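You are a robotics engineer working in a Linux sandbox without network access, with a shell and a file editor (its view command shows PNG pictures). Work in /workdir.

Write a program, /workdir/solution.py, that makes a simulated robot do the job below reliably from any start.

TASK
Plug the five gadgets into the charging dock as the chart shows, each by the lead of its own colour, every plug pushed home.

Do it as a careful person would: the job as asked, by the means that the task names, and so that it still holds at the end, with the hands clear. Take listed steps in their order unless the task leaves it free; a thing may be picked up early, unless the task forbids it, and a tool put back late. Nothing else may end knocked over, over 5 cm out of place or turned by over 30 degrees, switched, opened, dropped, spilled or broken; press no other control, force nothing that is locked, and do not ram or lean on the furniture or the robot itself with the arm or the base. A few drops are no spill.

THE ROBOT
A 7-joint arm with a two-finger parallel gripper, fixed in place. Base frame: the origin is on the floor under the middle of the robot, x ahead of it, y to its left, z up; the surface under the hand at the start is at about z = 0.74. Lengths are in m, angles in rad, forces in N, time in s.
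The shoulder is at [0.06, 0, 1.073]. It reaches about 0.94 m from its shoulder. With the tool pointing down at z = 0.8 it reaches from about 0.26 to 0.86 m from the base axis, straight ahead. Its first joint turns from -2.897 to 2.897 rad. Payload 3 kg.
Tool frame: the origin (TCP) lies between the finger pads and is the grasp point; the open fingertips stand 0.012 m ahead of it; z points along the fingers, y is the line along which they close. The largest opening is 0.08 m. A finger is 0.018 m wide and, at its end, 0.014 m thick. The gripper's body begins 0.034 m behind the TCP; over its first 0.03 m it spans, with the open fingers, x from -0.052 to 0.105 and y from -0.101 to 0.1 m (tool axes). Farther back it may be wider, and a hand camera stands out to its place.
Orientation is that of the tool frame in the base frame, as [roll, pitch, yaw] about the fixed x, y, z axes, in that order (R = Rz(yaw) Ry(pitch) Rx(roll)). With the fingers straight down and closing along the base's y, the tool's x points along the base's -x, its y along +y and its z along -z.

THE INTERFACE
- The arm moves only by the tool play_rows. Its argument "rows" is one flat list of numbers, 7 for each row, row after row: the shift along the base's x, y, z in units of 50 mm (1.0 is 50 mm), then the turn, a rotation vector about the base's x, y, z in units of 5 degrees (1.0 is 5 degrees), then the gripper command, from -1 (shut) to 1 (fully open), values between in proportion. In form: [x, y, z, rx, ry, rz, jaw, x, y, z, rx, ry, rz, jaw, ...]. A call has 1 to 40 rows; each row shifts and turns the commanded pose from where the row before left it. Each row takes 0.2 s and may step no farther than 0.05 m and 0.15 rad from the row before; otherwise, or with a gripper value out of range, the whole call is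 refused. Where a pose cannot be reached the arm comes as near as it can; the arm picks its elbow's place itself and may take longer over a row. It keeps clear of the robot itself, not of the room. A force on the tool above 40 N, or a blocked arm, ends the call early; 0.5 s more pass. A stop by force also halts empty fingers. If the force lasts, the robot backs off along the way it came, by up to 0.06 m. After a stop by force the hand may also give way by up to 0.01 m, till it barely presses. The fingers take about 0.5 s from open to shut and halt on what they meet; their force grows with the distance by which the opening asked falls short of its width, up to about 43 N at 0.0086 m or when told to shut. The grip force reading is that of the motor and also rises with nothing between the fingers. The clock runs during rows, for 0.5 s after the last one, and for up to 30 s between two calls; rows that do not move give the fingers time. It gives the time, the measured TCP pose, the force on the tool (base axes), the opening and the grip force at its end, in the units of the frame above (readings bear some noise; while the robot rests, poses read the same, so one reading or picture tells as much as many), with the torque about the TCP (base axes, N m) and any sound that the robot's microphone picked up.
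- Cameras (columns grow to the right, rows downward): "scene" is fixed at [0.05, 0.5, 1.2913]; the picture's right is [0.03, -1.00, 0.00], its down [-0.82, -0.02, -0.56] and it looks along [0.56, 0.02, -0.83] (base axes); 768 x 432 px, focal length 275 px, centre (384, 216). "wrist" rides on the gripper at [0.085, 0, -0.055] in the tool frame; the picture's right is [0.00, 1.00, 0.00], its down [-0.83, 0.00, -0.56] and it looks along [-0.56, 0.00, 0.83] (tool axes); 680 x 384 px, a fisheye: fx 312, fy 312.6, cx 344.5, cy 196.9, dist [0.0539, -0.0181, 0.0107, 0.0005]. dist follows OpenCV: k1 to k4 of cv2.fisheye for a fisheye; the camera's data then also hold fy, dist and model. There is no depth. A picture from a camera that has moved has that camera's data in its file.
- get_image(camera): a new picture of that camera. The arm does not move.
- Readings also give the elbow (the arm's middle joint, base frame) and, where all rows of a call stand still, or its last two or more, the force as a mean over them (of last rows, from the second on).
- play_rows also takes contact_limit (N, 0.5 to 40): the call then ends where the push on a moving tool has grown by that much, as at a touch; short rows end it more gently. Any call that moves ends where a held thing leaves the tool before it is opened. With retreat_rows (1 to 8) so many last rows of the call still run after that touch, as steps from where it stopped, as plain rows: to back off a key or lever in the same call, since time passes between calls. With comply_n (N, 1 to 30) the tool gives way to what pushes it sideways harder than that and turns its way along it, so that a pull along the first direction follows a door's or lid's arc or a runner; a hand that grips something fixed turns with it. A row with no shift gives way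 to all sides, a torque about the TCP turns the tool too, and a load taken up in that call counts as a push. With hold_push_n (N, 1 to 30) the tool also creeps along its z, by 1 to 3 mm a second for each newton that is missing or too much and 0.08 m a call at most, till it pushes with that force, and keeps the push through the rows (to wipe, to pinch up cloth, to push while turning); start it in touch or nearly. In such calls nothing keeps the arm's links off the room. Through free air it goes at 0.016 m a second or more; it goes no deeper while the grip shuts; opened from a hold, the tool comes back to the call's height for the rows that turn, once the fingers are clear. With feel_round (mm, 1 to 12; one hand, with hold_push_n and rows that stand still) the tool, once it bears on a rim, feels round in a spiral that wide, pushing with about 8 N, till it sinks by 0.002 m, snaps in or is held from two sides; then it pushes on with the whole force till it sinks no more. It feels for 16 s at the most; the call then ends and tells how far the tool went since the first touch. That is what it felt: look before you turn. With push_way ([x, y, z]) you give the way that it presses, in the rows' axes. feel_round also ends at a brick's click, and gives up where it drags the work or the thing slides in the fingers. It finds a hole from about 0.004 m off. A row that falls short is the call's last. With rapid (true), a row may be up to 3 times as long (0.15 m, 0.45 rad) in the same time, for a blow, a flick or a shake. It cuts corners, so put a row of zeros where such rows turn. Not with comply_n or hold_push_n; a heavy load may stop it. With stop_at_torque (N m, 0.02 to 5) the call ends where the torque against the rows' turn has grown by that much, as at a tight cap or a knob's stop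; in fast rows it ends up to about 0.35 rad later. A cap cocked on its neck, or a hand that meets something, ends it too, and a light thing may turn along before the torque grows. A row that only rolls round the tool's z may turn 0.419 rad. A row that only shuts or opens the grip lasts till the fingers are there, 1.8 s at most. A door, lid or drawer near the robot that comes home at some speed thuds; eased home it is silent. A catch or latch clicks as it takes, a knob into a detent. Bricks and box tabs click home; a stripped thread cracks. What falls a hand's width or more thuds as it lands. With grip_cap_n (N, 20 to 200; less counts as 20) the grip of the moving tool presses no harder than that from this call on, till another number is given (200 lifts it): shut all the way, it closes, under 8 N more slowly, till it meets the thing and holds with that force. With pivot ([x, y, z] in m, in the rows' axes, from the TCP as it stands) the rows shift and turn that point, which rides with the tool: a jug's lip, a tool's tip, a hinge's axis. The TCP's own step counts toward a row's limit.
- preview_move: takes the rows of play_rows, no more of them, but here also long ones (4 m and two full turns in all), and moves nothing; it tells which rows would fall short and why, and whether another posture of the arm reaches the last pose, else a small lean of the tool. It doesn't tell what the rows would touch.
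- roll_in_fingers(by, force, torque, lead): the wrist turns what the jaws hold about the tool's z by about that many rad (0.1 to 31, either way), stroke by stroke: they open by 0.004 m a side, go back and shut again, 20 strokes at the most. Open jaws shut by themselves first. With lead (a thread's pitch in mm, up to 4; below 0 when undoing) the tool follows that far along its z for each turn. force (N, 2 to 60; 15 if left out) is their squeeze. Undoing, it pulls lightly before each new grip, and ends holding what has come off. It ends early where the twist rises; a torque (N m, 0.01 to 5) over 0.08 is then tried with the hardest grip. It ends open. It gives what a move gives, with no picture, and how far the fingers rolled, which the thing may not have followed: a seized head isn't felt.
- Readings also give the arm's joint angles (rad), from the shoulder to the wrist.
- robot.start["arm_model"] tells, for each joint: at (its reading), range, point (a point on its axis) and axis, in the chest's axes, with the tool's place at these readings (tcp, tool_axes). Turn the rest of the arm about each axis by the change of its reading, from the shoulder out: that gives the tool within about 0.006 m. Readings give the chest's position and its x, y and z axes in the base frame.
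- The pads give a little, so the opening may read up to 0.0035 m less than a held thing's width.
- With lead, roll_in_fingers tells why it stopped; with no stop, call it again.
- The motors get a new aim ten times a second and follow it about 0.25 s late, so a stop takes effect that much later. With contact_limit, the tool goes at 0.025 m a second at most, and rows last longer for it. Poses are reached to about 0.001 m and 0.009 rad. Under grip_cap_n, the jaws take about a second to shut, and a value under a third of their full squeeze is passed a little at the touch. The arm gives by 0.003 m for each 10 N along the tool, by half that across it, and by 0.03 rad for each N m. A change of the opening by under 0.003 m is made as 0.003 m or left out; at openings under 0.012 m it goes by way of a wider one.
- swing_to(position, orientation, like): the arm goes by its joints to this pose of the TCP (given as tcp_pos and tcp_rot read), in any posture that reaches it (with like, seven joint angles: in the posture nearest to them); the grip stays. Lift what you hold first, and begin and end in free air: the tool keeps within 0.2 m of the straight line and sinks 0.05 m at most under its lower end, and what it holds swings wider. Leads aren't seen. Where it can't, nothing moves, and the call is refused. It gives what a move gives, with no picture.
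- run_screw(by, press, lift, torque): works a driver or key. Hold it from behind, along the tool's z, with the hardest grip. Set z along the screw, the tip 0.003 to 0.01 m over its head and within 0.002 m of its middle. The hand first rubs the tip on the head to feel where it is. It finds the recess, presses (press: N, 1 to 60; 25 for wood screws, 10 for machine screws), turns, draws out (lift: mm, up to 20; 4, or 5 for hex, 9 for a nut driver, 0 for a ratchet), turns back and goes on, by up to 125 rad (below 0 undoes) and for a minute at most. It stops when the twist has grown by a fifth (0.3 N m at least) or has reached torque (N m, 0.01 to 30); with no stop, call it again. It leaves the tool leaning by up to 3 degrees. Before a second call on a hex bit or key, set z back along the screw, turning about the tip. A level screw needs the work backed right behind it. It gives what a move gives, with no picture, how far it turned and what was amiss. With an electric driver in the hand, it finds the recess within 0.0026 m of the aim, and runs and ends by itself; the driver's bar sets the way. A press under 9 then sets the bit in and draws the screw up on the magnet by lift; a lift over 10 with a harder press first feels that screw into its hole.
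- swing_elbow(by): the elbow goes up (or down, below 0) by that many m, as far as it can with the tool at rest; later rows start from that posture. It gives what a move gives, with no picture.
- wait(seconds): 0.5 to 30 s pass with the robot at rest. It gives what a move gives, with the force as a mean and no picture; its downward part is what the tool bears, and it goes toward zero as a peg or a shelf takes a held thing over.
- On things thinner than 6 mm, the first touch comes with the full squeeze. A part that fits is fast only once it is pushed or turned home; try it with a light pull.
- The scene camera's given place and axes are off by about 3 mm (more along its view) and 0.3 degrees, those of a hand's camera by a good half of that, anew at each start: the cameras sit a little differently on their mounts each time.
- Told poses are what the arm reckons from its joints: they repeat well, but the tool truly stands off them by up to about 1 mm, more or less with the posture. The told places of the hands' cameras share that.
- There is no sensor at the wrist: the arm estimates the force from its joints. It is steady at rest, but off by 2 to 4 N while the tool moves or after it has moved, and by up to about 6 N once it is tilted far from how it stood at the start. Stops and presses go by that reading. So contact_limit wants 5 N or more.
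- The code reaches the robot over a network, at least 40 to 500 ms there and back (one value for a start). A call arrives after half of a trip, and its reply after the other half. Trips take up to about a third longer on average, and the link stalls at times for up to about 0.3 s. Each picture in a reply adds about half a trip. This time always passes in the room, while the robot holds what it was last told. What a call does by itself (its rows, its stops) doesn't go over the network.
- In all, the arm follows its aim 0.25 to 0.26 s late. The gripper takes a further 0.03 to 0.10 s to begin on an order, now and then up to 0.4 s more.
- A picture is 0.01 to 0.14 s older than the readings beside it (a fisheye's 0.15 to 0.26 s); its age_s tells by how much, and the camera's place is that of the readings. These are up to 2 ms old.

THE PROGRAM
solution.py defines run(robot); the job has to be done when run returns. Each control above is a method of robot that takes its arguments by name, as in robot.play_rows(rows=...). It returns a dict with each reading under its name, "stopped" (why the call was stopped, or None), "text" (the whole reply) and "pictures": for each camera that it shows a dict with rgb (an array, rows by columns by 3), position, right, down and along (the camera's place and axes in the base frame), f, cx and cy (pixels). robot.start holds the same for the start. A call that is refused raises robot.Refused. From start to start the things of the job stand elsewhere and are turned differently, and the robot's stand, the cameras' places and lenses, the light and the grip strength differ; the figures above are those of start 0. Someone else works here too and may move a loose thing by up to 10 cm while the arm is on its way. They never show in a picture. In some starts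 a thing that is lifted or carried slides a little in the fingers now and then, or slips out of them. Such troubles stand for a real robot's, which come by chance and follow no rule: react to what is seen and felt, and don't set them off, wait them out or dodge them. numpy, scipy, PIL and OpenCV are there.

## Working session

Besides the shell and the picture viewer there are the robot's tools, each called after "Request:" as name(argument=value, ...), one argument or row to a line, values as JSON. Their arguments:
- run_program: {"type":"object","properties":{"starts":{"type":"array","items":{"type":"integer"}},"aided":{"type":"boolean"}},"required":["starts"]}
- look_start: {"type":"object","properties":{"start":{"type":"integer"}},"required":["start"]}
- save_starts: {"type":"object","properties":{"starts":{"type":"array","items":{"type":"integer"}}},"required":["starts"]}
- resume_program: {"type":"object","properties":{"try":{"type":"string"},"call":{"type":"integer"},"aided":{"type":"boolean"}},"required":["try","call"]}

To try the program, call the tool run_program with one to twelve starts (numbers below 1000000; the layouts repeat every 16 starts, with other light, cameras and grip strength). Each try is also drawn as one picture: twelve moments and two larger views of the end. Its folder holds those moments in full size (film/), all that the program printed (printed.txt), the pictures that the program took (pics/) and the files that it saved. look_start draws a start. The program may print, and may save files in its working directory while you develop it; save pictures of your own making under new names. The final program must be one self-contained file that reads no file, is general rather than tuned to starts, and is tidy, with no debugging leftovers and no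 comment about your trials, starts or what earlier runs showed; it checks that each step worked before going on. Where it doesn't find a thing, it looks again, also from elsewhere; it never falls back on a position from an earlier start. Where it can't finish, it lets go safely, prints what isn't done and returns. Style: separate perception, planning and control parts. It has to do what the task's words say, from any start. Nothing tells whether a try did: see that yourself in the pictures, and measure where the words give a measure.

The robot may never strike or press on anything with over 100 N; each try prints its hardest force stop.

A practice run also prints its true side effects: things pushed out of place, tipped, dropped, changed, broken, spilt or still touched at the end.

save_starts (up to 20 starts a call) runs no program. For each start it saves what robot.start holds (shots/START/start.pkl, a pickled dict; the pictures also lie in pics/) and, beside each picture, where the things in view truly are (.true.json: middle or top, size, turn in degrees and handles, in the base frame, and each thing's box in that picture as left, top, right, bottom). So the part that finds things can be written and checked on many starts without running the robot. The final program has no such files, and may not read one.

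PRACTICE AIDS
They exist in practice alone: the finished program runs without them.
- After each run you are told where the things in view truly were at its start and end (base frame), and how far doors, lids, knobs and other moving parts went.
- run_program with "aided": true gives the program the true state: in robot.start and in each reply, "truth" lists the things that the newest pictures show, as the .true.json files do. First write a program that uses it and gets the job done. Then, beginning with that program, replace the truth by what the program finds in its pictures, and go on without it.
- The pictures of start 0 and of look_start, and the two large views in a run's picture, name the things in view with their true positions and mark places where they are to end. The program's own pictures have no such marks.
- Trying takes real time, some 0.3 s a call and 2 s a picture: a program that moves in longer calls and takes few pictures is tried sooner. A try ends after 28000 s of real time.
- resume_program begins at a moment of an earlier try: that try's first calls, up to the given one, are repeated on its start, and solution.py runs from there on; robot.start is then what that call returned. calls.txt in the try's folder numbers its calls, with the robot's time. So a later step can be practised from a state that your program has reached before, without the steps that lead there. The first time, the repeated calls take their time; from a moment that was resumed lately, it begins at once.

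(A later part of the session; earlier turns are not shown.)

View /workdir/runs/055_start68/film.png

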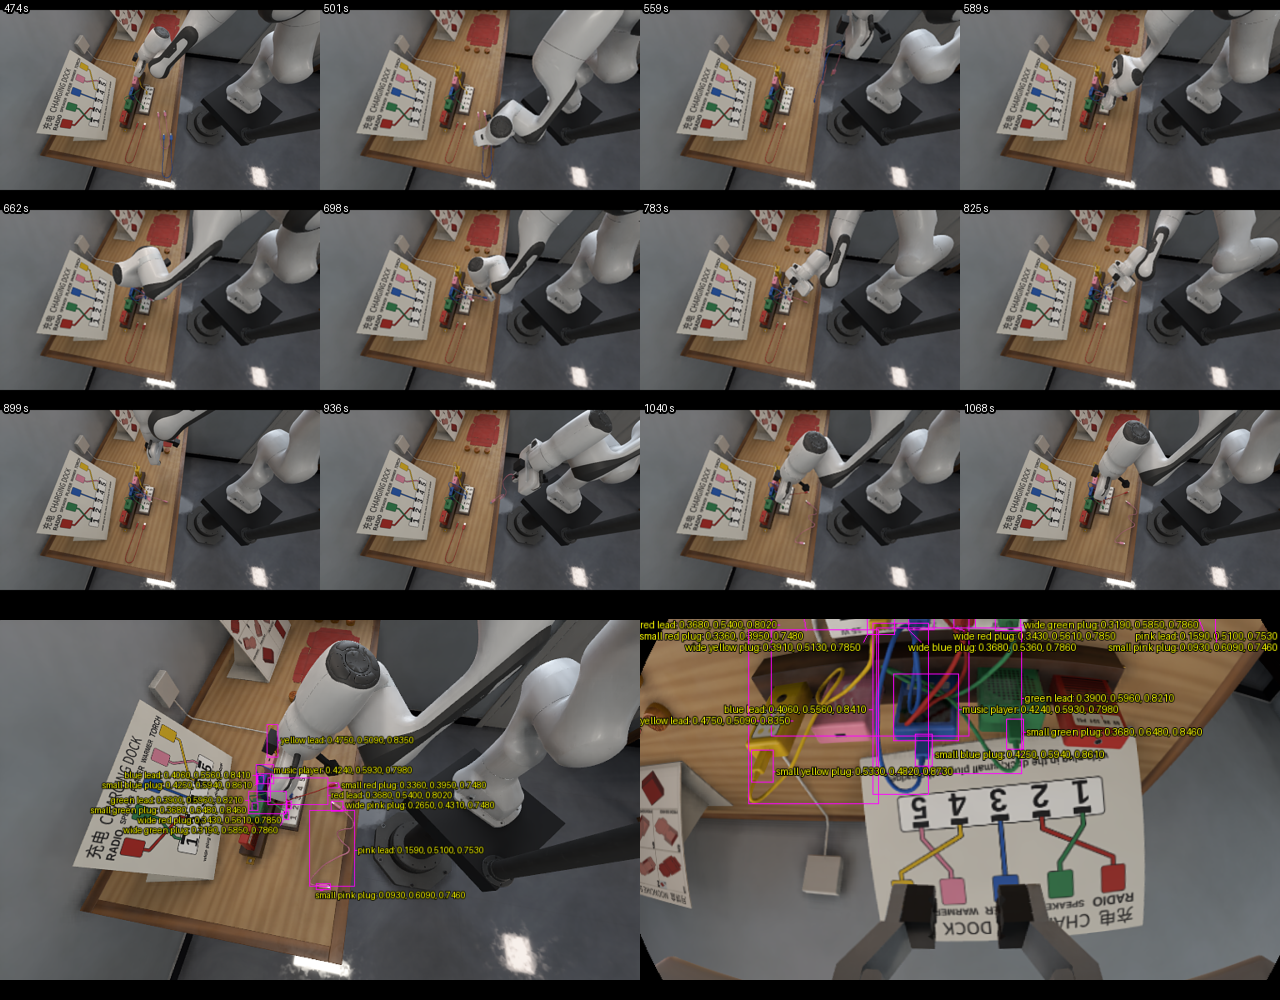

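```bash
cd /workdir; cat src/b_cam.py src/c_dock.py src/d_gadgets.py src/e_chart.py
```

```text
# ======================================================================================================
# Perception
# ======================================================================================================

@dataclass
class Lens:
    """What is learnt about the wrist camera: its offset and turn on its mount, and what white looks like."""
    mount: np.ndarray = field(default_factory=lambda: np.zeros(6))
    white: np.ndarray = field(default_factory=lambda: np.full(3, 200.0))


def disc(size):
    return cv2.getStructuringElement(cv2.MORPH_ELLIPSE, (size, size))


def shares_of(image):
    lifted = image + np.float32(0.012)
    return lifted / lifted.sum(2, keepdims=True)


def local_mean(image, weight):
    """For each pixel, the weighted mean colour of its nearer surroundings."""
    stack = np.dstack([image * weight[..., None], weight]).astype(np.float32)
    blurred = cv2.GaussianBlur(stack, (0, 0), 1.5) + 0.02 * cv2.GaussianBlur(stack, (0, 0), 4)
    return blurred[..., :3] / (blurred[..., 3:] + 1e-9)


class View:
    """A picture with its camera."""

    def __init__(self, picture, lens=None):
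        self.rgb = np.ascontiguousarray(picture["rgb"])
        u, _, vt = np.linalg.svd(np.array([picture["right"], picture["down"], picture["along"]], float))
        self.told_place, self.told_axes = np.array(picture["position"], float), u @ vt
        self.focal = np.array([picture["f"], picture.get("fy", picture["f"])], float)
        self.middle = np.array([picture["cx"], picture["cy"]], float)
        self.dist = np.array(picture["dist"], float) if picture.get("model") == "fisheye" else None
        self.use(lens or Lens())

    def use(self, lens):
        self.lens, self.maps = lens, {}
        self.place = self.told_place + lens.mount[:3] @ self.told_axes
        self.axes = turn(lens.mount[3:]) @ self.told_axes

    def _bend(self, angle):
        a2, k = angle * angle, self.dist
        return 1 + a2 * (k[0] + a2 * (k[1] + a2 * (k[2] + a2 * k[3])))

    def project(self, points):
        q = (np.asarray(points, float) - self.place) @ self.axes.T
        if self.dist is None:
            return q[..., :2] / np.maximum(q[..., 2:], 1e-6) * self.focal + self.middle
        r = np.hypot(q[..., 0], q[..., 1])
        angle = np.arctan2(r, q[..., 2])
        return q[..., :2] * (angle * self._bend(angle) / np.maximum(r, 1e-12))[..., None] * self.focal + self.middle

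    def ray(self, pixels):
        m = (np.asarray(pixels, float) - self.middle) / self.focal
        r = np.hypot(m[..., 0], m[..., 1])
        angle = np.arctan(r)
        if self.dist is not None:
            for _ in range(12):
                angle = r / self._bend(angle)
        q = np.concatenate([m * (np.sin(angle) / np.maximum(r, 1e-12))[..., None], np.cos(angle)[..., None]], -1)
        return q @ self.axes

    def on_plane(self, pixels, point, normal=UP):
        ray = self.ray(pixels)
        return self.place + ray * (((point - self.place) @ normal) / (ray @ normal))[..., None]

    def shows(self, points, margin=4):
        p = self.project(points)
        h, w = self.rgb.shape[:2]
        return (p[..., 0] > margin) & (p[..., 0] < w - 1 - margin) & (p[..., 1] > margin) & (p[..., 1] < h - 1 - margin)

    def sample(self, image, points):
        """The image at a two-dimensional array of points in the room; zero outside the picture."""
        p = self.project(points).astype(np.float32)
        return cv2.remap(image, p[..., 0], p[..., 1], cv2.INTER_LINEAR)

    def _balanced(self):
        if "balanced" not in self.maps:
            smooth = cv2.GaussianBlur(self.rgb.astype(np.float32), (0, 0), 0.7)
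            self.maps["balanced"] = smooth / self.lens.white.astype(np.float32)
        return self.maps["balanced"]

    @property
    def light(self):
        """Brightness; the dock's top is about 1."""
        if "light" not in self.maps:
            self.maps["light"] = self._balanced().mean(2)
        return self.maps["light"]

    def colour(self, name):
        """How much each pixel is of this colour rather than of any other or of the room, 0 to 1."""
        if name not in self.maps:
            gloss = np.clip(self.light - 0.7 * BRIGHTNESS[name], 0, GLOSS)
            shares = shares_of(np.maximum(self._balanced() - gloss[..., None], 0))
            own, result = np.array(COLOURS[name]), np.ones(self.rgb.shape[:2], np.float32)
            for other in [c for n, c in COLOURS.items() if n != name] + list(BACKGROUNDS):
                step = (own - other) / ((own - other) @ (own - other))
                result = np.minimum(result, shares @ step.astype(np.float32) - np.float32(step @ other))
            lit = np.clip(self.light / BRIGHTNESS[name] / 0.12 - 1, 0, 1)
            self.maps[name] = np.clip((result - 0.5) * 1.7 + 0.5, 0, 1) * lit
        return self.maps[name]

    def cover(self, name):
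        """The share of each pixel that things of this colour cover: edges are unmixed from what lies either side."""
        if ("cover", name) not in self.maps:
            image, rough = self.rgb.astype(np.float32), self.colour(name)
            body = (rough > 0.5).astype(np.uint8)
            core, near = cv2.erode(body, disc(3)), cv2.dilate(body, disc(5))
            inner = local_mean(image, cv2.erode(body, disc(5)) + 0.02 * core + 0.0005 * body)
            outer = local_mean(image, 1.0 - near)
            ii, oo, io, pi, po = ((a * b).sum(2) for a, b in ((inner, inner), (outer, outer), (inner, outer), (image, inner), (image, outer)))
            own, other = np.maximum(pi * oo - po * io, 0), np.maximum(po * ii - pi * io, 0)
            share = own / (own + other + 1e-3)
            self.maps["cover", name] = np.where(cv2.erode(body, disc(5)), 1, share * near).astype(np.float32)
        return self.maps["cover", name]

    def thin(self, name):
        """Where a line of this colour runs that is too thin to show its colour in full."""
        if ("thin", name) not in self.maps:
            own, around = (shares_of(image) for image in (self._balanced(), cv2.medianBlur(self.rgb, 13) / self.lens.white))
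            ways = [np.array(colour) - around for colour in COLOURS.values()]
            sizes = np.array([np.linalg.norm(way, axis=2) + 1e-6 for way in ways])
            gone = np.array([((own - around) * way).sum(2) for way in ways]) / sizes
            for k, colour in enumerate(COLOURS):
                plain = (gone[k] > 0.3 * sizes[k]) & (sizes[k] > 0.08) & (self.light > 0.25 * BRIGHTNESS[colour])
                self.maps["thin", colour] = plain & (gone[k] > 0.9 * np.linalg.norm(own - around, axis=2))
        return self.maps["thin", name]

    def covered_by(self, things):
        """The pixels of these convex things, each given by its corners."""
        mask = np.zeros(self.rgb.shape[:2], np.uint8)
        for corners in things:
            points = np.vstack([corners, (corners[:, None] + corners[None]).reshape(-1, 3) / 2])
            cv2.fillConvexPoly(mask, cv2.convexHull(np.round(self.project(points)).astype(np.int32)), 1)
        return mask > 0


def sheet(centre, right, up, half_width, half_height, step):
    """A grid of points on a plane, laid out like a picture of it."""
    nx, ny = int(round(half_width / step)), int(round(half_height / step))
    x, y = np.meshgrid(np.arange(-nx, nx + 1) * step, np.arange(ny, -ny - 1, -1) * step)
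    return centre + x[..., None] * right + y[..., None] * up


def meeting_point(views, pixels):
    """Where the rays through these pixels meet, and by how much the worst of them misses."""
    across = [np.eye(3) - np.outer(r, r) for r in (v.ray(p) for v, p in zip(views, pixels))]
    point = np.linalg.lstsq(sum(across), sum(a @ v.place for a, v in zip(across, views)), rcond=None)[0]
    return point, max(np.linalg.norm(a @ (point - v.place)) for a, v in zip(across, views))


DOCK_MATCH = 0.57


def dock_template(step):
    """The dock from above (white top, dark slots, grey digits, dark surround) and where that holds."""
    grid = sheet(np.zeros(2), np.array([1.0, 0]), np.array([0, 1.0]), 0.108, 0.108, step)
    x, y = grid[..., 0], grid[..., 1]
    left, right, front, back = DOCK_TOP
    look = ((x > left) & (x < right) & (y > front) & (y < back)).astype(np.float32)
    for k in range(-2, 3):
        look[(abs(x - k * SLOT_PITCH) < 0.0066) & (abs(y) < 0.0028)] = 0
        look[(abs(x - k * SLOT_PITCH) < 0.005) & (abs(y - DIGIT_ROW) < 0.009)] = 0.4
    mask = (x > left - 0.009) & (x < right + 0.009) & (y > front - 0.009) & (y < back + 0.009)
    return ((look - look[mask].mean()) * mask).astype(np.float32), mask.astype(np.float32)


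def find_dock(view, around, reach):
    """The best match for the dock within reach of a point: a rough Site and the match's score."""
    step = 0.002
    centre = np.array([around[0], around[1], TABLE_Z + DOCK_HEIGHT])
    grid = sheet(centre, np.array([1.0, 0, 0]), np.array([0, 1.0, 0]), reach + 0.108, reach + 0.108, step)
    whiteness = np.log(view.sample(view.rgb, grid).min(2).astype(np.float32) + 15)
    look, mask = dock_template(step)
    half = look.shape[0] // 2

    def match(degrees):
        warp = cv2.getRotationMatrix2D((half, half), degrees, 1)
        t, m = (cv2.warpAffine(a, warp, a.shape) for a in (look, mask))
        total, squares = (cv2.matchTemplate(a, m, cv2.TM_CCORR) for a in (whiteness, whiteness ** 2))
        spread = np.maximum(squares - total ** 2 / m.sum(), 0) + 0.01 * m.sum()
        score = cv2.matchTemplate(whiteness, t, cv2.TM_CCORR) / np.sqrt(spread * (t * t).sum())
        _, best, _, (i, j) = cv2.minMaxLoc(score)
        return best, degrees, i, j

    rough = max(match(a) for a in range(-180, 180, 3))[1]
    score, degrees, i, j = max(match(rough + a) for a in np.arange(-2, 2.1, 0.5))
    return Site(grid[j + half, i + half].copy(), np.radians(degrees)), score


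def find_hole(view, guess, site, size, reach):
    """A dark hole of this size in a level top near guess: its middle's pixel and a score. None if unclear."""
    step, border = 0.00025, 0.0025
    half = np.array(size) / 2 + border
    grid = sheet(guess, site.along, site.back, half[0] + reach, half[1] + reach, step)
    if not view.shows(grid[[0, 0, -1, -1], [0, -1, 0, -1]]).all():
        return None
    offsets = sheet(np.zeros(2), np.array([1.0, 0]), np.array([0, 1.0]), half[0], half[1], step)
    look = np.clip((np.abs(offsets) - np.array(size) / 2).max(2) / 0.001 + 0.5, 0, 1).astype(np.float32)
    score = cv2.matchTemplate(view.sample(view.light, grid), look, cv2.TM_CCOEFF_NORMED)
    _, best, _, (i, j) = cv2.minMaxLoc(score)
    if best < 0.6 or not (0 < i < score.shape[1] - 1 and 0 < j < score.shape[0] - 1):
        return None
    weight = np.clip(score - 0.9 * best, 0, None)
    rows, columns = np.indices(score.shape)
    i, j = (columns * weight).sum() / weight.sum(), (rows * weight).sum() / weight.sum()
    shift = (i - (score.shape[1] - 1) / 2) * site.along - (j - (score.shape[0] - 1) / 2) * site.back
    return view.project(guess + shift * step), best


def white_of(views, site):
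    """The colour of the dock's top, between its slots."""
    spots = np.array([[site.at((k + 0.5) * SLOT_PITCH, b, DOCK_HEIGHT) for k in range(-2, 2)] for b in (-0.02, -0.01, 0)])
    seen = [v.sample(v.rgb, spots)[v.shows(spots)] for v in views]
    seen = np.concatenate(seen).astype(float)
    light = seen.mean(1)
    usable = (light > 0.6 * np.median(light)) & (seen.max(1) < 250)
    return np.median(seen[usable if usable.sum() > 5 else light > 0], 0)


def calibrate(views, site):
    """Fits the dock's frame and the wrist camera's mount to the slots in several views.

    Returns the site, the lens and the number of slot sightings that agree with them."""
    lens = Lens(white=white_of(views, site))

    def model(x):
        fitted = Lens(x[4:], lens.white)
        for view in views:
            view.use(fitted)
        return Site(x[:3], x[3]), fitted

    def errors(x):
        fitted = model(x)[0]
        seen = [view.project(fitted.slot(k)) - pixel for view, k, pixel in sightings]
        return np.concatenate(seen + [[(fitted.table - TABLE_Z) / 0.0008], x[4:7] / 0.004, x[7:] / 0.007])

    x = np.r_[site.origin, site.yaw, np.zeros(6)]
    for reach in (0.007, 0.0025):
        site = model(x)[0]
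        sightings = [(view, k, hole[0]) for view in views for k in range(1, 6)
                     if (hole := find_hole(view, site.slot(k), site, WIDE.hole, reach))]
        if len(sightings) < 6:
            return site, lens, 0
        x = least_squares(errors, x, x_scale=0.001, loss="soft_l1", f_scale=0.5).x
    agree = int((np.linalg.norm(errors(x)[:-7].reshape(-1, 2), axis=1) < 1.5).sum())
    return *model(x), agree


def find_socket(views, site, colour):
    """The socket in the top of the gadget of this colour, or None."""
    step, back = 0.001, 0.078
    best = (0.0, None)
    for height in np.arange(0.06, 0.15, 0.0015):
        grid = sheet(site.at(0, back, height), site.along, site.back, 0.2, 0.016, step)
        scores = []
        for view in views:
            paint, light = view.sample(view.colour(colour), grid), view.sample(view.light, grid)
            rim_paint, rim_light = ((135 * cv2.blur(a, (15, 9)) - 55 * cv2.blur(a, (11, 5))) / 80 for a in (paint, light))
            scores.append(rim_paint ** 2 * np.clip(1 - cv2.blur(light, (5, 3)) / (rim_light + 0.01), 0, 1))
        score = np.sqrt(np.clip(scores, 0, None)).mean(0)
        score[:7], score[-7:] = 0, 0
        if score.max() > best[0]:
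            best = (score.max(), grid[np.unravel_index(score.argmax(), score.shape)])
    if best[0] < 0.3:
        return None
    found = []
    for shape in (SMALL_FLAT, SMALL_ROUND):
        seen = [(view, *hole) for view in views if (hole := find_hole(view, best[1], site, shape.hole, 0.003))]
        if len(seen) >= 2:
            place, miss = meeting_point([s[0] for s in seen], [s[1] for s in seen])
            if miss < 0.0015:
                found.append((sum(s[2] for s in seen), Socket(place, shape)))
    return max(found, key=lambda f: f[0])[1] if found else None


def read_chart(view, bench):
    """The slot for each colour, from the order in which the chart's lines reach its drawn slots. None if unclear."""
    site = bench.site
    grid = sheet(site.at(0, 0.29, 0.13), site.along, unit(UP + 0.9 * site.back), 0.4, 0.22, 0.001)
    free = ~view.covered_by(bench.coloured_things())
    grey = np.ptp(view.rgb / view.lens.white, axis=2) < 0.25 * view.light
    paper = (view.sample((grey & free & (view.light > 0.7)).astype(np.float32), grid) > 0.5).astype(np.uint8)
    paper = cv2.morphologyEx(cv2.morphologyEx(paper, cv2.MORPH_OPEN, disc(5)), cv2.MORPH_CLOSE, disc(25))
    outlines = cv2.findContours(paper, cv2.RETR_EXTERNAL, cv2.CHAIN_APPROX_SIMPLE)[0]
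    if not outlines:
        return None
    page = cv2.fillConvexPoly(np.zeros_like(paper), cv2.convexHull(max(outlines, key=cv2.contourArea)), 1)
    page, ends = cv2.erode(page, disc(21)), {}
    for colour in COLOURS:
        ink = view.colour(colour) * free
        if colour == "pink":                    # the blurred edge of a red line looks pink
            ink = ink * (cv2.dilate(view.colour("red"), disc(5)) < 0.3)
        count, labels, stats, _ = cv2.connectedComponentsWithStats((view.sample(ink, grid) > 0.3) * page)
        rows, columns = np.nonzero(np.isin(labels, [k for k in range(1, count) if stats[k, cv2.CC_STAT_AREA] > 35]))
        if len(rows) == 0:
            return None
        ends[colour] = np.array([columns[rows > rows.max() - 4].mean(), rows.max()])
    order = sorted(ends, key=lambda colour: ends[colour][0])
    steps = np.diff([ends[colour] for colour in order], axis=0)
    if np.linalg.norm(np.diff(steps, axis=0), axis=1).max() > 0.3 * steps[:, 0].mean():
        return None
    return {colour: number + 1 for number, colour in enumerate(order)}
```

```bash
cd /workdir; cat src/f_plugs.py src/g_grip.py
```

```text
def outline_distance(pixels, corners):
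    """How far pixels lie outside the convex outline of these corners; negative inside."""
    hull = corners[cv2.convexHull(corners.astype(np.float32), returnPoints=False)[:, 0]]
    edges = np.roll(hull, -1, 0) - hull
    normals = np.column_stack([edges[:, 1], -edges[:, 0]]) / (np.linalg.norm(edges, axis=1, keepdims=True) + 1e-9)
    return (pixels @ normals.T - (normals * hull).sum(1)).max(1)


class Patch:
    """The colour around a plug in one view, to be compared with the model of that plug."""

    def __init__(self, view, colour, plug, margin):
        self.view = view
        corners = view.project(np.vstack(plug.parts()))
        scale = view.focal[0] / np.linalg.norm(plug.centre - view.place)
        pad, stride = margin * scale, max(1, int(scale / 1400))
        low = np.maximum(corners.min(0) - pad, 0).astype(int)
        high = np.maximum(np.minimum(corners.max(0) + pad, view.rgb.shape[1::-1]).astype(int), low)
        pixels = np.mgrid[low[0]:high[0]:stride, low[1]:high[1]:stride].reshape(2, -1).T
        self.pixels = pixels[outline_distance(pixels, corners) < pad]
        at = (self.pixels[:, 1], self.pixels[:, 0])
        self.seen = view.cover(colour)[at]
        body = (view.cover(colour) > 0.4).astype(np.uint8)
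        under_a_cord = cv2.morphologyEx(body, cv2.MORPH_CLOSE, disc(int(0.003 * scale) * 2 + 1)) > body
        self.weight = np.where(under_a_cord[at], 0.3, 1.0)

    def model(self, plug):
        body, boot, tip = (np.clip(0.5 - outline_distance(self.pixels, self.view.project(part)) / 2.5, 0, 1)
                           for part in plug.parts())
        tip_in_front = (self.view.place - plug.centre) @ plug.axis > plug.shape.length / 2
        return np.maximum(body, boot) * (1 - tip * tip_in_front)

    def errors(self, plug):
        return (self.model(plug) - self.seen) * self.weight

    def misfit(self, plug):
        """The wrongly coloured area as a share of the plug's outline."""
        area = (self.model(plug) * self.weight).sum()
        return float((self.errors(plug) ** 2).sum() / area) if area > 20 else 9.0


def fit_plug(views, colour, guess, spread, margin=0.005):
    """Fits a plug's pose to its colour in these views.

    spread tells how far it may be from the guess: along its own axes (m) and about them (rad), at the point
    by which it is held."""
    patches = [Patch(view, colour, guess, margin) for view in views]

    def pose(x):
        step = (x - 1) * spread
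        axes = guess.axes @ turn(step[3:])
        return replace(guess, centre=guess.hold + guess.axes @ step[:3] + HOLD_BEHIND * axes[:, 0], axes=axes)

    def errors(x):
        plug = pose(x)
        return np.concatenate([0.5 * patch.errors(plug) for patch in patches] + [x - 1])

    plug = pose(least_squares(errors, np.ones(6), diff_step=0.01, max_nfev=15, ftol=1e-3).x)
    return replace(plug, misfit=float(np.mean([patch.misfit(plug) for patch in patches])))


def lying(shape, place, heading, floor, on_edge=False, pitch=0.0):
    """A plug that lies under place, on something at the height of floor. With a pitch, one of its ends is up."""
    x, centre = level(heading), np.array([place[0], place[1], 0.0])
    plug = Plug(shape, centre, np.column_stack([x, np.cross(UP, x), UP]) @ turn([0, -pitch, 0]), on_edge)
    return replace(plug, centre=centre + (floor - plug.bottom) * UP)


def ways_to_lie(shape):
    return [False] if shape.width == shape.thickness else [False, True]


def table_paint(view, bench, colour, step):
    """Where this colour shows, as if it all lay on the table: a grid of points and a mask."""
    site = bench.site
    if ("table", step) not in view.maps:
        grid = sheet(site.at(-0.01, -0.07, 0.004), site.along, site.back, LEAD_LENGTH + 0.02, 0.2, step)
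        view.maps["table", step] = grid, view.project(grid).astype(np.float32), ~view.covered_by(bench.coloured_things())
    grid, pixels, free = view.maps["table", step]
    loose = np.maximum(view.cover(colour), view.thin(colour)) * free
    return grid, (cv2.remap(loose, pixels, None, cv2.INTER_LINEAR) > 0.4).astype(np.uint8)


def thick_spots(view, bench, colour):
    """Where this colour is thicker than a cord: the middle and the direction of each spot."""
    step = 0.0005
    grid, paint = table_paint(view, bench, colour, step)
    thick = cv2.morphologyEx(cv2.morphologyEx(paint, cv2.MORPH_CLOSE, disc(11)), cv2.MORPH_OPEN, disc(15))
    count, labels, stats, _ = cv2.connectedComponentsWithStats(thick)
    spots = [grid[labels == k] for k in range(1, count) if 70e-6 < stats[k, cv2.CC_STAT_AREA] * step ** 2 < 1500e-6]
    return [(points.mean(0), np.linalg.eigh(np.cov(points.T))[1][:, 2]) for points in spots]


def worst_misfit(failures):
    """The misfit up to which something is taken for a plug. It grows with each failure, for a plug may be half hidden."""
    return 0.3 * (1 + min(failures, 4) / 2)


def find_plugs(views, bench, colour, shapes, failures):
    """The loose plugs of this colour and of these shapes: the best fit for each shape that is seen."""
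    spots = [(view, *spot) for view in views for spot in thick_spots(view, bench, colour)]
    spots.sort(key=lambda s: np.linalg.norm(s[0].place - s[1]))
    fits = []
    for k, (view, place, direction) in enumerate(spots):
        if all(np.linalg.norm(place - earlier[1]) > 0.012 for earlier in spots[:k]):
            poses = [lying(shape, place, sign * direction, bench.site.table, on_edge)
                     for shape in shapes for sign in (1, -1) for on_edge in ways_to_lie(shape)]
            fits += [(k, fit_plug([view], colour, pose, (0.004, 0.002, 0.001, 0.05, 0.07, 0.1), 0.007)) for pose in poses]
    choices = [[(-1 - i, None)] + [fit for fit in fits if fit[1].shape == shape] for i, shape in enumerate(shapes)]
    distinct = (choice for choice in itertools.product(*choices) if len({k for k, _ in choice}) == len(shapes))
    best = min(distinct, key=lambda choice: sum(plug.misfit if plug else worst_misfit(failures) for _, plug in choice))
    return {plug.shape: plug for _, plug in best if plug}


def refit_lying(views, bench, colour, plug):
    """A plug's pose from closer views. It may lie on edge, or be held up by its cord."""
    table = bench.site.table
    poses = [lying(plug.shape, plug.centre, plug.axis, table, on_edge) for on_edge in ways_to_lie(plug.shape)]
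    fit = min((fit_plug(views, colour, pose, (0.004, 0.003, 0.005, 0.1, 0.3, 0.1)) for pose in poses), key=lambda p: p.misfit)
    floor = fit.bottom if len(views) > 1 and fit.bottom > table + 0.002 else table
    pitch = fit.pitch * np.clip(np.degrees(abs(fit.pitch)) / 5 - 1, 0, 1)        # a slight one is only noise
    settled = lying(plug.shape, fit.centre, fit.axis, floor, fit.on_edge, pitch)
    if len(views) == 1:
        place = views[0].on_plane(views[0].project(fit.centre), settled.centre)
        settled = replace(settled, centre=place)
    return replace(settled, misfit=fit.misfit)


def is_hemmed_in(view, colour, plug):
    """Tells whether another lead runs so close by a lying plug that the fingers would shut on both."""
    way, step = level(plug.axis), 0.0005
    between_fingers = sheet(plug.hold, way, np.cross(UP, way), 0.009, plug.across / 2 + 0.007, step)
    others = sum(view.sample(view.colour(other), between_fingers) > 0.5 for other in COLOURS if other != colour)
    return others.sum() * step ** 2 > 8e-6


def follow_cord(views, bench, colour, plug):
    """Pieces of the cord that lie on the table, from this plug on, each with its distance along the cord."""
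    views = sorted(views, key=lambda view: np.linalg.norm(view.place - plug.centre))
    points, second = (grid[paint > 0] for grid, paint in (table_paint(view, bench, colour, 0.001) for view in views[:2]))
    place, way, distance, pieces = plug.centre - 0.016 * plug.axis, -level(plug.axis), 0.016, []
    while distance < 0.22:
        offsets = (points - place) * (1, 1, 0)
        lengths = np.linalg.norm(offsets, axis=1)
        ahead = offsets[(lengths > 0.005) & (lengths < 0.014) & (offsets @ way > 0.7 * lengths)]
        if len(ahead) < 4:
            break
        step = ahead.mean(0)
        place, way, distance = place + step, unit(step), distance + np.linalg.norm(step)
        if np.linalg.norm((second - place)[:, :2], axis=1).min(initial=1.0) < 0.005:
            pieces.append((lying(CORD, place - HOLD_BEHIND * way, -way, bench.site.table), distance))
    return pieces


def clutter(views, bench):
    """Points on the leads that lie about, each from the view that is nearest to it."""
    points = []
    for view, colour in itertools.product(views, COLOURS):
        grid, paint = table_paint(view, bench, colour, 0.001)
        thick = cv2.morphologyEx(paint, cv2.MORPH_OPEN, disc(7))
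        found = (grid + 0.005 * thick[..., None] * UP)[::2, ::2][paint[::2, ::2] > 0]
        for middle, direction in thick_spots(view, bench, colour):      # a plug's metal tip has no colour
            found = np.vstack([found, sheet(middle + 0.003 * UP, direction, np.cross(UP, direction), 0.027, 0.003, 0.003).reshape(-1, 3)])
        distances = [np.linalg.norm(found - other.place, axis=1) for other in views]
        points.append(found[np.argmin(distances, 0) == views.index(view)])
    return np.vstack(points)


def crossings_over(views, bench, colour, plug):
    """How often the lead of this plug passes under other leads."""
    view = min(views, key=lambda v: np.linalg.norm(v.place - plug.centre))
    grid, own = table_paint(view, bench, colour, 0.001)
    others = np.max([table_paint(view, bench, other, 0.001)[1] for other in COLOURS if other != colour], 0)
    heaps = cv2.connectedComponents(own | cv2.dilate(others, disc(7)))[1]
    under_plug = heaps[np.linalg.norm(grid - plug.centre, axis=2) < 0.008].max()
    areas = cv2.connectedComponentsWithStats(own * (heaps == under_plug))[2][1:, cv2.CC_STAT_AREA]
    return int((areas > 40).sum()) - 1


def slid(grip, across=0.0, along=0.0, angle=0.0):
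    """A held plug after it has slid and turned between the pads."""
    axes = turn([0, angle, 0]) @ grip.axes
    hold = grip.hold + along * grip.axis + across * np.cross([0, 1.0, 0], grip.axis)
    return replace(grip, centre=hold + HOLD_BEHIND * axes[:, 0], axes=axes)


def pinch(grip):
    """Where the pads bear on a held plug's side: the middle and the area of that patch."""
    side = sheet(grip.centre, grip.axis, grip.axes[:, 2], grip.shape.length / 2, grip.height / 2, 0.0005).reshape(-1, 3)
    inside = np.clip(np.minimum(0.009 - np.abs(side[:, 0]), 0.012 - side[:, 2]) / 0.0005 + 0.5, 1e-6, 1)
    return inside @ side / inside.sum(), inside.mean() * grip.shape.length * grip.height


def pivot_of(grip):
    """The point about which a held plug turns when its tip is pushed round."""
    return pinch(grip)[0] - 0.004 * grip.axis


def pivoted(grip, degrees):
    """A held plug after its tip has been pushed round by this angle."""
    swing, pivot = turn([0, np.radians(degrees), 0]), pivot_of(grip)
    return replace(grip, centre=pivot + swing @ (grip.centre - pivot), axes=swing @ grip.axes)


def swung(grip, degrees):
    """A held plug with its tip in the same place, but at a greater angle in the fingers."""
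    turned = slid(grip, angle=np.radians(degrees))
    return replace(turned, centre=turned.centre + grip.tip - turned.tip)


def edge_in(profile, k):
    """Where a profile steps from one level to another near its k-th value, to a fraction of a value."""
    for _ in range(2):
        k = int(np.clip(round(k), 20, len(profile) - 21))
        before, after = profile[k - 20:k - 10].mean(), profile[k + 10:k + 20].mean()
        k = k - 10.5 + np.clip((profile[k - 10:k + 10] - after) / (before - after), 0, 1).sum()
    return k


def facing(plug, eye):
    """The normal of the held plug's side that is turned to the camera."""
    return plug.axes[:, 2] * np.sign((eye - plug.centre) @ plug.axes[:, 2])


class Shoulder:
    """The line of sight past the end of a held plug's body, where its colour gives way to the metal."""

    def __init__(self, view, pose, colour, grip, reach):
        plug, self.ray = grip.carried(*pose), None
        steps = np.arange(-reach - 0.003, reach + 0.003, 0.0001)
        line = plug.centre + (plug.shape.length / 2 + steps[:, None]) * plug.axis + plug.height / 2 * facing(plug, view.place)
        strip = line[:, None] + np.linspace(-0.001, 0.001, 7)[:, None] * plug.axes[:, 1]
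        shades, tint = view.sample((view.rgb / view.lens.white).astype(np.float32), strip).mean(1), np.array(COLOURS[colour]) - 1 / 3
        paint, coloured = shades @ tint, view.sample(view.colour(colour), strip).mean(1)
        saturation = np.clip(paint / (shades.sum(1) + 0.05) / (tint @ tint), 0, 1)
        on_the_body = np.convolve(coloured > 0.5, np.ones(120))[:len(steps)] > 15
        drop = (on_the_body * np.convolve(coloured + saturation, np.r_[-np.ones(30), np.ones(30)] / 60, "same"))[30:-30]
        if drop.max() < 0.3:
            return
        self.eye = (view.place - pose[0]) @ pose[1]
        self.ray = unit(line[0] + edge_in(paint, 30 + drop.argmax()) * 0.0001 * plug.axis - view.place) @ pose[1]

    def miss(self, grip):
        """How far the body of this plug ends beyond that line."""
        radius = 0.0012
        corner = grip.centre + (grip.shape.length / 2 - radius) * grip.axis + (grip.height / 2 - radius) * facing(grip, self.eye)
        return (corner - self.eye) @ unit(grip.axis - (grip.axis @ self.ray) * self.ray) + radius


class TipEnd:
    """The line of sight past the end of a held plug's metal, seen against the table. How much of the metal shows tells the angle."""

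    def __init__(self, view, pose, grip):
        plug, shape, self.ray = grip.carried(*pose), grip.shape, None
        width, height = (shape.tip_thickness, shape.tip_width) if plug.on_edge else (shape.tip_width, shape.tip_thickness)
        line = plug.tip + np.arange(-0.003, 0.003, 0.0001)[:, None] * plug.axis + height / 2 * facing(plug, view.place)
        strip = line[:, None] + np.linspace(-0.35, 0.35, 15)[:, None] * width * plug.axes[:, 1]
        shades = view.sample((view.rgb / view.lens.white).astype(np.float32), strip).mean(1)
        metal, table = shades[:15].mean(0), shades[-15:].mean(0)
        if np.linalg.norm(metal - table) > 0.08:
            contrasts = (metal - table, table - (table @ unit(metal)) * unit(metal))
            end = np.mean([edge_in(shades @ contrast, 30) for contrast in contrasts])
            self.eye, self.ray = (view.place - pose[0]) @ pose[1], unit(line[0] + end * 0.0001 * plug.axis - view.place) @ pose[1]

    def miss(self, grip):
        """How far the metal of this plug ends beyond that line."""
        if self.ray is None:
            return 0.0
        return ((grip.parts()[2] - self.eye) @ unit(grip.axis - (grip.axis @ self.ray) * self.ray)).max()


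def centred(view, pose, colour, grip):
    """The grip, with its place across the fingers as the camera sees it against the table."""
    plug, reach = grip.carried(*pose), grip.shape.diagonal / 2 + 0.0015
    offsets = np.linspace(-reach, reach, 81)
    line = plug.centre + (plug.shape.length / 2 - np.array([[0.003], [0.004], [0.005]])) * plug.axis
    cover = view.sample(view.cover(colour), line[:, None] + offsets[:, None] * pose[1][:, 1]).mean(0) + 1e-6
    centre = grip.centre.copy()
    centre[1] = np.clip(centre[1] + cover @ offsets / cover.sum(), -0.0015, 0.0015)
    return replace(grip, centre=centre)


def fit_grip(grip, spread, errors):
    """The way that the plug sits between the pads, within spread (across, along, angle), by these weighted errors."""
    x = least_squares(lambda x: np.r_[x, errors(slid(grip, *(x * spread)))], np.zeros(3)).x
    return slid(grip, *(x * spread))


def locate_hole(grip, spread, shoulder, touches, socket, sighting):
    """The grip and the hole's place together: from the plug's shoulder, touches beside the hole and a sighting of it."""
    play = np.array([0.0007] * 3 if socket.shape == WIDE else [0.0012, 0.0012, 0.0007])      # a gadget stands loosely

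    def model(x):
        return slid(grip, *(x[:3] * spread)), socket.place + play * x[3:]

    def errors(x):
        held, hole = model(x)
        seen = (sighting[0].project(hole) - sighting[1]) / 0.5 if sighting else []
        return np.r_[x, shoulder.miss(held) / 0.00015, [(held.carried(*pose).bottom - hole[2]) / 0.0002 for pose in touches], seen]

    return model(least_squares(errors, np.zeros(6)).x)


def came_along(before, after, colour):
    """Tells whether what bears this colour is in the same place in two views, though the hand has moved."""
    first, second = (cv2.morphologyEx((view.colour(colour) > 0.5).astype(np.uint8), cv2.MORPH_OPEN, disc(5))
                     for view in (before, after))
    return (first & second).sum() > 0.7 * (first | second).sum()


def seat_of(views, site, colour, socket):
    """How a plug sits, seen from the front: it is "gone", "proud" with its metal showing, or "home"."""
    heights = np.arange(0.0015, socket.shape.length - 0.002, 0.001)
    front = socket.place + heights[:, None] * UP - socket.shape.tip_thickness / 2 * site.back
    strip = front[:, None] + np.array([[-0.001], [0.0], [0.001]]) * site.along
    paint = {name: np.array([view.sample(view.colour(name), strip).mean(1) for view in views]) for name in COLOURS}
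    note("seat", colour, socket.shape == WIDE, ["".join(str(int(p * 9.9)) for p in row) for row in paint[colour]])
    if paint[colour][:, heights > 0.011].mean(1).max() < 0.5:
        return "gone"
    plug_or_cord = paint.pop(colour) + maximum_filter1d(sum(paint.values()), 5, axis=1)
    return "proud" if plug_or_cord[:, heights < 0.006].max(0).min() < 0.4 else "home"
```

```bash
cd /workdir; cat src/m_kin.py src/n_room.py src/s_arm.py
```

```text
# ======================================================================================================
# Planning
# ======================================================================================================

class Kinematics:
    """The arm's joints, from the model that the robot tells."""

    def __init__(self, start):
        model, chest = start["arm_model"], np.array(start["chest axes"], float).T
        origin = np.array(start["chest position"], float)
        self.rest, self.limits = np.array(model["at"]), np.array(model["range"])
        self.limits[3, 0] = max(self.limits[3, 0], 0.7)         # the elbow stays a little bent
        self.axes = np.array([unit(chest @ a) for a in model["axis"]])
        self.points = np.array(model["point"]) @ chest.T + origin
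        self.tcp, self.tool = chest @ model["tcp"] + origin, chest @ np.array(model["tool_axes"]).T

    def forward(self, joints):
        """The TCP, the tool's axes, and each joint's axis and a point on it."""
        r, t, axes, points = np.eye(3), np.zeros(3), [], []
        steps = Rotation.from_rotvec(self.axes * (joints - self.rest)[:, None]).as_matrix()
        for axis, point, step in zip(self.axes, self.points, steps):
            axes.append(r @ axis)
            points.append(r @ point + t)
            t, r = t + r @ (point - step @ point), r @ step
        return r @ self.tcp + t, r @ self.tool, np.array(axes), np.array(points)

    def plain_posture(self, position, axes):
        """Elbow up, facing the position, with the last joint turned the way that its range allows."""
        offset = position - self.points[0]
        joints = np.array([np.arctan2(offset[1], offset[0]), 0.4, 0, 1.9, 0, 0.85, 0])
        flat, heading = self.forward(joints)[1], level(axes[:, 0])
        middle = self.limits[6].mean()
        twist = np.arctan2(heading @ flat[:, 1], heading @ flat[:, 0])
        joints[6] = (twist - middle + np.pi) % (2 * np.pi) - np.pi + middle
        return joints

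    def solve(self, position, axes):
        """Joint angles near the plain posture that reach this pose, or None."""
        low, high = self.limits[:, 0] + 0.06, self.limits[:, 1] - 0.06
        joints = np.clip(self.plain_posture(position, axes), low, high)
        for _ in range(40):
            tcp, tool, joint_axes, points = self.forward(joints)
            error = np.r_[position - tcp, 0.3 * turn_between(tool, axes)]
            if np.linalg.norm(error) < 5e-4:
                return joints if abs(joints[0]) < 2.0 else None         # farther round, the elbow meets the robot's body
            jacobian = np.vstack([np.cross(joint_axes, tcp - points).T, 0.3 * joint_axes.T])
            for _ in range(3):
                step = jacobian.T @ np.linalg.solve(jacobian @ jacobian.T + 2e-4 * np.eye(6), error)
                stuck = ((joints <= low) & (step < 0)) | ((joints >= high) & (step > 0))
                if not stuck.any():
                    break
                jacobian[:, stuck] = 0
            joints = np.clip(joints + step * min(1.0, 0.3 / max(np.abs(step).max(), 1e-9)), low, high)
        return None

    def heading_change(self, from_position, from_axes, to_position, to_axes):
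        """The turn about the vertical between two poses, the way round that the last joint can go."""
        a, b = self.plain_posture(from_position, from_axes), self.plain_posture(to_position, to_axes)
        return (b[0] - a[0]) - (b[6] - a[6])

    def line(self, start, goal, step=0.03):
        """Poses on the straight way from one pose to another, at most a row apart."""
        (p0, r0), (p1, r1) = start, goal
        swing = self.heading_change(p0, r0, p1, r1)
        rest = turn_between(r0, turn(-swing * UP) @ r1)
        count = int(max(1, np.ceil(np.linalg.norm(p1 - p0) / step), np.ceil((abs(swing) + np.linalg.norm(rest)) / 0.13)))
        return [(p0 + (p1 - p0) * s, turn(swing * s * UP) @ turn(rest * s) @ r0) for s in np.arange(1, count + 1) / count]

    def reaches(self, *poses):
        return all(self.solve(*pose) is not None for pose in poses)


# The hand in the tool's axes: palm, the box behind it, camera and wrist, each by a low and a high corner.
HAND = np.array([[[-0.032, -0.101, -0.11], [0.032, 0.101, -0.034]], [[-0.052, -0.045, -0.13], [0.0, 0.045, -0.045]],
                 [[0.03, -0.025, -0.11], [0.106, 0.025, -0.048]], [[-0.05, -0.05, -0.26], [0.05, 0.05, -0.11]]])
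HAND_CORNERS = np.array([corner for box in HAND for corner in itertools.product(*box.T)])
WRIST_CAMERA = np.array([0.085, 0.0, -0.055])
FINGER = ((-0.005, 0.012, 0.0146), (-0.013, -0.005, 0.021), (-0.034, -0.013, 0.0265))       # from, to, thickness
FINGER_ENDS = np.array([[-0.009, 0.0, 0.012], [0.009, 0.0, 0.012]])


@functools.cache
def finger_boxes(opening):
    """Both fingers, each in three pieces, for they grow thicker toward the palm."""
    return np.array([np.sort([[-0.009, side * opening / 2, back], [0.009, side * (opening / 2 + thickness), front]], axis=0)
                     for back, front, thickness in FINGER for side in (1, -1)])


def box_distance(points, boxes):
    """How far each point is from the nearest of these boxes; negative inside."""
    beyond = np.abs(points[:, None] - boxes.mean(1)) - (boxes[:, 1] - boxes[:, 0]) / 2
    return (np.linalg.norm(np.maximum(beyond, 0), axis=2) + np.minimum(beyond.max(2), 0)).min(1)


def box_surface(box):
    """Points on the top and the sides of a box."""
    step = 0.007 if np.prod(box[1] - box[0]) < 0.002 else 0.03
    points = np.stack(np.meshgrid(*[np.linspace(a, b, int((b - a) / step) + 2) for a, b in box.T]), -1).reshape(-1, 3)
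    return points[(points == box[1]).any(1) | (points == box[0])[:, :2].any(1)]


class Room:
    """What the hand has to keep off: the fixed things, the table, and if it can, the leads that lie about."""

    def __init__(self, bench, loose=np.zeros((0, 3))):
        self.site, self.loose, self.boxes = bench.site, loose, np.array(bench.boxes())
        surface = np.vstack([box_surface(box) for box in self.boxes])
        self.fixed = self.site.at(0, 0, 0) + surface @ np.array([self.site.along, self.site.back, UP])

    def clearance(self, pose, opening):
        """The hand's distance from the fixed things and, fingers apart, from the table."""
        position, axes = pose
        near = self.fixed[np.linalg.norm(self.fixed - (position - 0.1 * axes[:, 2]), axis=1) < 0.19]
        gaps = box_distance((near - position) @ axes, np.vstack([HAND, finger_boxes(opening)]))
        return min(gaps.min(initial=1.0), (position[2] + HAND_CORNERS @ axes[2]).min() - self.site.table)

    def plug_clearance(self, plug):
        return box_distance(self.site.local(np.vstack(plug.parts())), self.boxes).min()

    def in_the_way(self, pose, boxes, margin):
        """How many points of the leads lie within a margin of these boxes of the tool."""
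        position, axes = pose
        near = self.loose[np.linalg.norm(self.loose - position, axis=1) < 0.16]
        return int((box_distance((near - position) @ axes, boxes) < margin).sum())

    def overlook(self, place, radius):
        """Forgets the bits of lead round a place: they are what is being taken."""
        self.loose = self.loose[np.linalg.norm(self.loose - place, axis=1) > radius]

    def renew(self, place, radius, loose):
        """Replaces the bits of lead round a place by those of a closer look."""
        self.overlook(place, radius)
        self.loose = np.vstack([self.loose, loose[np.linalg.norm(loose - place, axis=1) < radius]])

    def crowding(self, place, radius):
        return int((np.linalg.norm((self.loose - place)[:, :2], axis=1) < radius).sum())


def viewpoint(place, heading, lean):
    """The tool's pose that puts the wrist camera at this place. It looks straight down at a lean of 34."""
    axes = tool_axes(heading, lean)
    return place - axes @ WRIST_CAMERA, axes


def raised(pose, by):
    return pose[0] + by * UP, pose[1]


def plan_route(room, kinematics, start, goal, opening, lowest, held=None):
    """The corners of a way up, across and down, or None.

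    It runs as low as the room allows, with the TCP at least this high. Where the arm cannot follow it, it runs nearer to the
    robot, or with the fingers straight down, or at last with less room to spare round a held plug."""
    def is_free(rise, fall, across, slopes, margin):
        limit = min(0.008, *(room.clearance(pose, opening) for pose in ((start, goal) if slopes else (rise, fall))))
        if limit <= 0 or any(room.clearance(pose, opening) < limit - 1e-6 for pose in across + slopes):
            return False
        return held is None or (all(room.plug_clearance(held.carried(*pose)) > margin for pose in across)
                                and all(room.plug_clearance(held.carried(*pose)) > 0.006 for pose in slopes)
                                and all(held.carried(*pose).tip[2] > room.site.table + 0.008 for pose in across))

    for margin, upright, inward in itertools.product((0.025, 0.008) if held else (0,), (False, True), (0.0, 0.05, 0.1)):
        for height in room.site.table + np.arange(lowest, 0.4, 0.02):
            rise, fall = (raised((p - inward * level(p), axes), max(0.0, height - p[2])) for p, axes in (start, goal))
            corners = [rise, *((p, tool_axes(axes[:, 0])) for p, axes in (rise, fall) if upright), fall]
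            across = [pose for a, b in itertools.pairwise(corners) for pose in kinematics.line(a, b, 0.02)]
            slopes = kinematics.line(start, rise, 0.02) + kinematics.line(goal, fall, 0.02) if inward else []
            if is_free(rise, fall, across, slopes, margin):
                if kinematics.reaches(*corners, *across[1::3]):
                    return corners + [goal]
                break
    return None


# ======================================================================================================
# Control
# ======================================================================================================

class Setback(Exception):
    """A step did not work; the job looks again and starts that plug anew."""


class OutOfReach(Setback):
    """The loose end of a lead lies where the hand cannot take it."""


class Missed(Setback):
    """A socket is not where it was seen."""


class Arm:
    """Moves the tool to poses. Rows count from the commanded pose, so that is kept beside the measured one."""

    def __init__(self, robot):
        self.robot, self.kinematics = robot, Kinematics(robot.start)
        self.lens, self.jaw, self.reading_error, self.snaps = Lens(), 1.0, np.zeros(3), 0
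        self._read(robot.start)
        self.aim = self.pose
        camera = View(robot.start["pictures"]["wrist"])
        self.camera = ((camera.told_place - self.position) @ self.axes, camera.told_axes @ self.axes)

    def _read(self, reply):
        self.position = np.array(reply["tcp_pos"], float) - self.reading_error
        self.axes = Rotation.from_euler("xyz", reply["tcp_rot"]).as_matrix()
        self.force = np.array(reply["wrist_force"], float)
        self.opening = float(reply["gripper_width"])
        self.squeeze = float(reply["grasp_force"])
        self.joints = np.array(reply["joint angles"], float)
        self.text = reply.get("text") or ""
        self.stopped = reply.get("stopped")
        self.snaps += "snap" in self.text

    @property
    def pose(self):
        return self.position, self.axes

    @property
    def held_width(self):
        """The width of what is held, allowing for the give of the pads."""
        return self.opening + 2.55e-5 * self.squeeze

    def follow(self, poses, **options):
        """Goes through these poses, a row for each. False if that was cut short."""
        for first in range(0, len(poses), 40):
            rows = []
            for position, axes in poses[first:first + 40]:
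                rows += [*(position - self.aim[0]) / 0.05, *np.degrees(turn_between(self.aim[1], axes)) / 5, self.jaw]
                self.aim = (position, axes)
            self._read(self.robot.play_rows(rows=[float(v) for v in rows], **options))
            if self.stopped or "out of reach" in self.text:
                self.aim = self.pose
                return False
        return True

    def move(self, *poses, step=0.03, **options):
        """Goes to these poses one after the other, on straight ways."""
        path = [self.aim]
        for pose in poses:
            if np.linalg.norm(pose[0] - path[-1][0]) + np.linalg.norm(turn_between(path[-1][1], pose[1])) > 1e-6:
                path += self.kinematics.line(path[-1], pose, step)
        return self.follow(path[1:], **options)

    def shift(self, by, **options):
        return self.move((self.aim[0] + by, self.aim[1]), **options)

    def rest(self, rows=2, **options):
        return self.follow([self.aim] * rows, **options)

    def set_jaws(self, opening):
        self.jaw = float(np.clip(opening / 0.04 - 1, -1, 1))

    def jaws(self, opening):
        self.set_jaws(opening)
        self.rest(3)

    def straighten(self):
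        """Brings a posture that has wandered back to the plain one. The hand has to be in free air."""
        plain = self.kinematics.solve(*self.aim)
        if plain is None or np.abs(plain - self.joints).max() < 0.3:
            return
        orientation = Rotation.from_matrix(self.aim[1]).as_euler("xyz")
        try:
            self._read(self.robot.swing_to(position=self.aim[0].tolist(), orientation=orientation.tolist(), like=plain.tolist()))
        except self.robot.Refused:
            return
        self.aim = self.pose

    def look(self):
        """Takes a picture at rest. The camera's told pose is steadier than the tool's, so it corrects that."""
        self.rest(1)
        view = View(self.robot.get_image(camera="wrist")["pictures"]["wrist"], self.lens)
        self.axes = view.told_axes.T @ self.camera[1]
        position = view.told_place - self.axes @ self.camera[0]
        self.reading_error, self.position = self.reading_error + self.position - position, position
        return view
```

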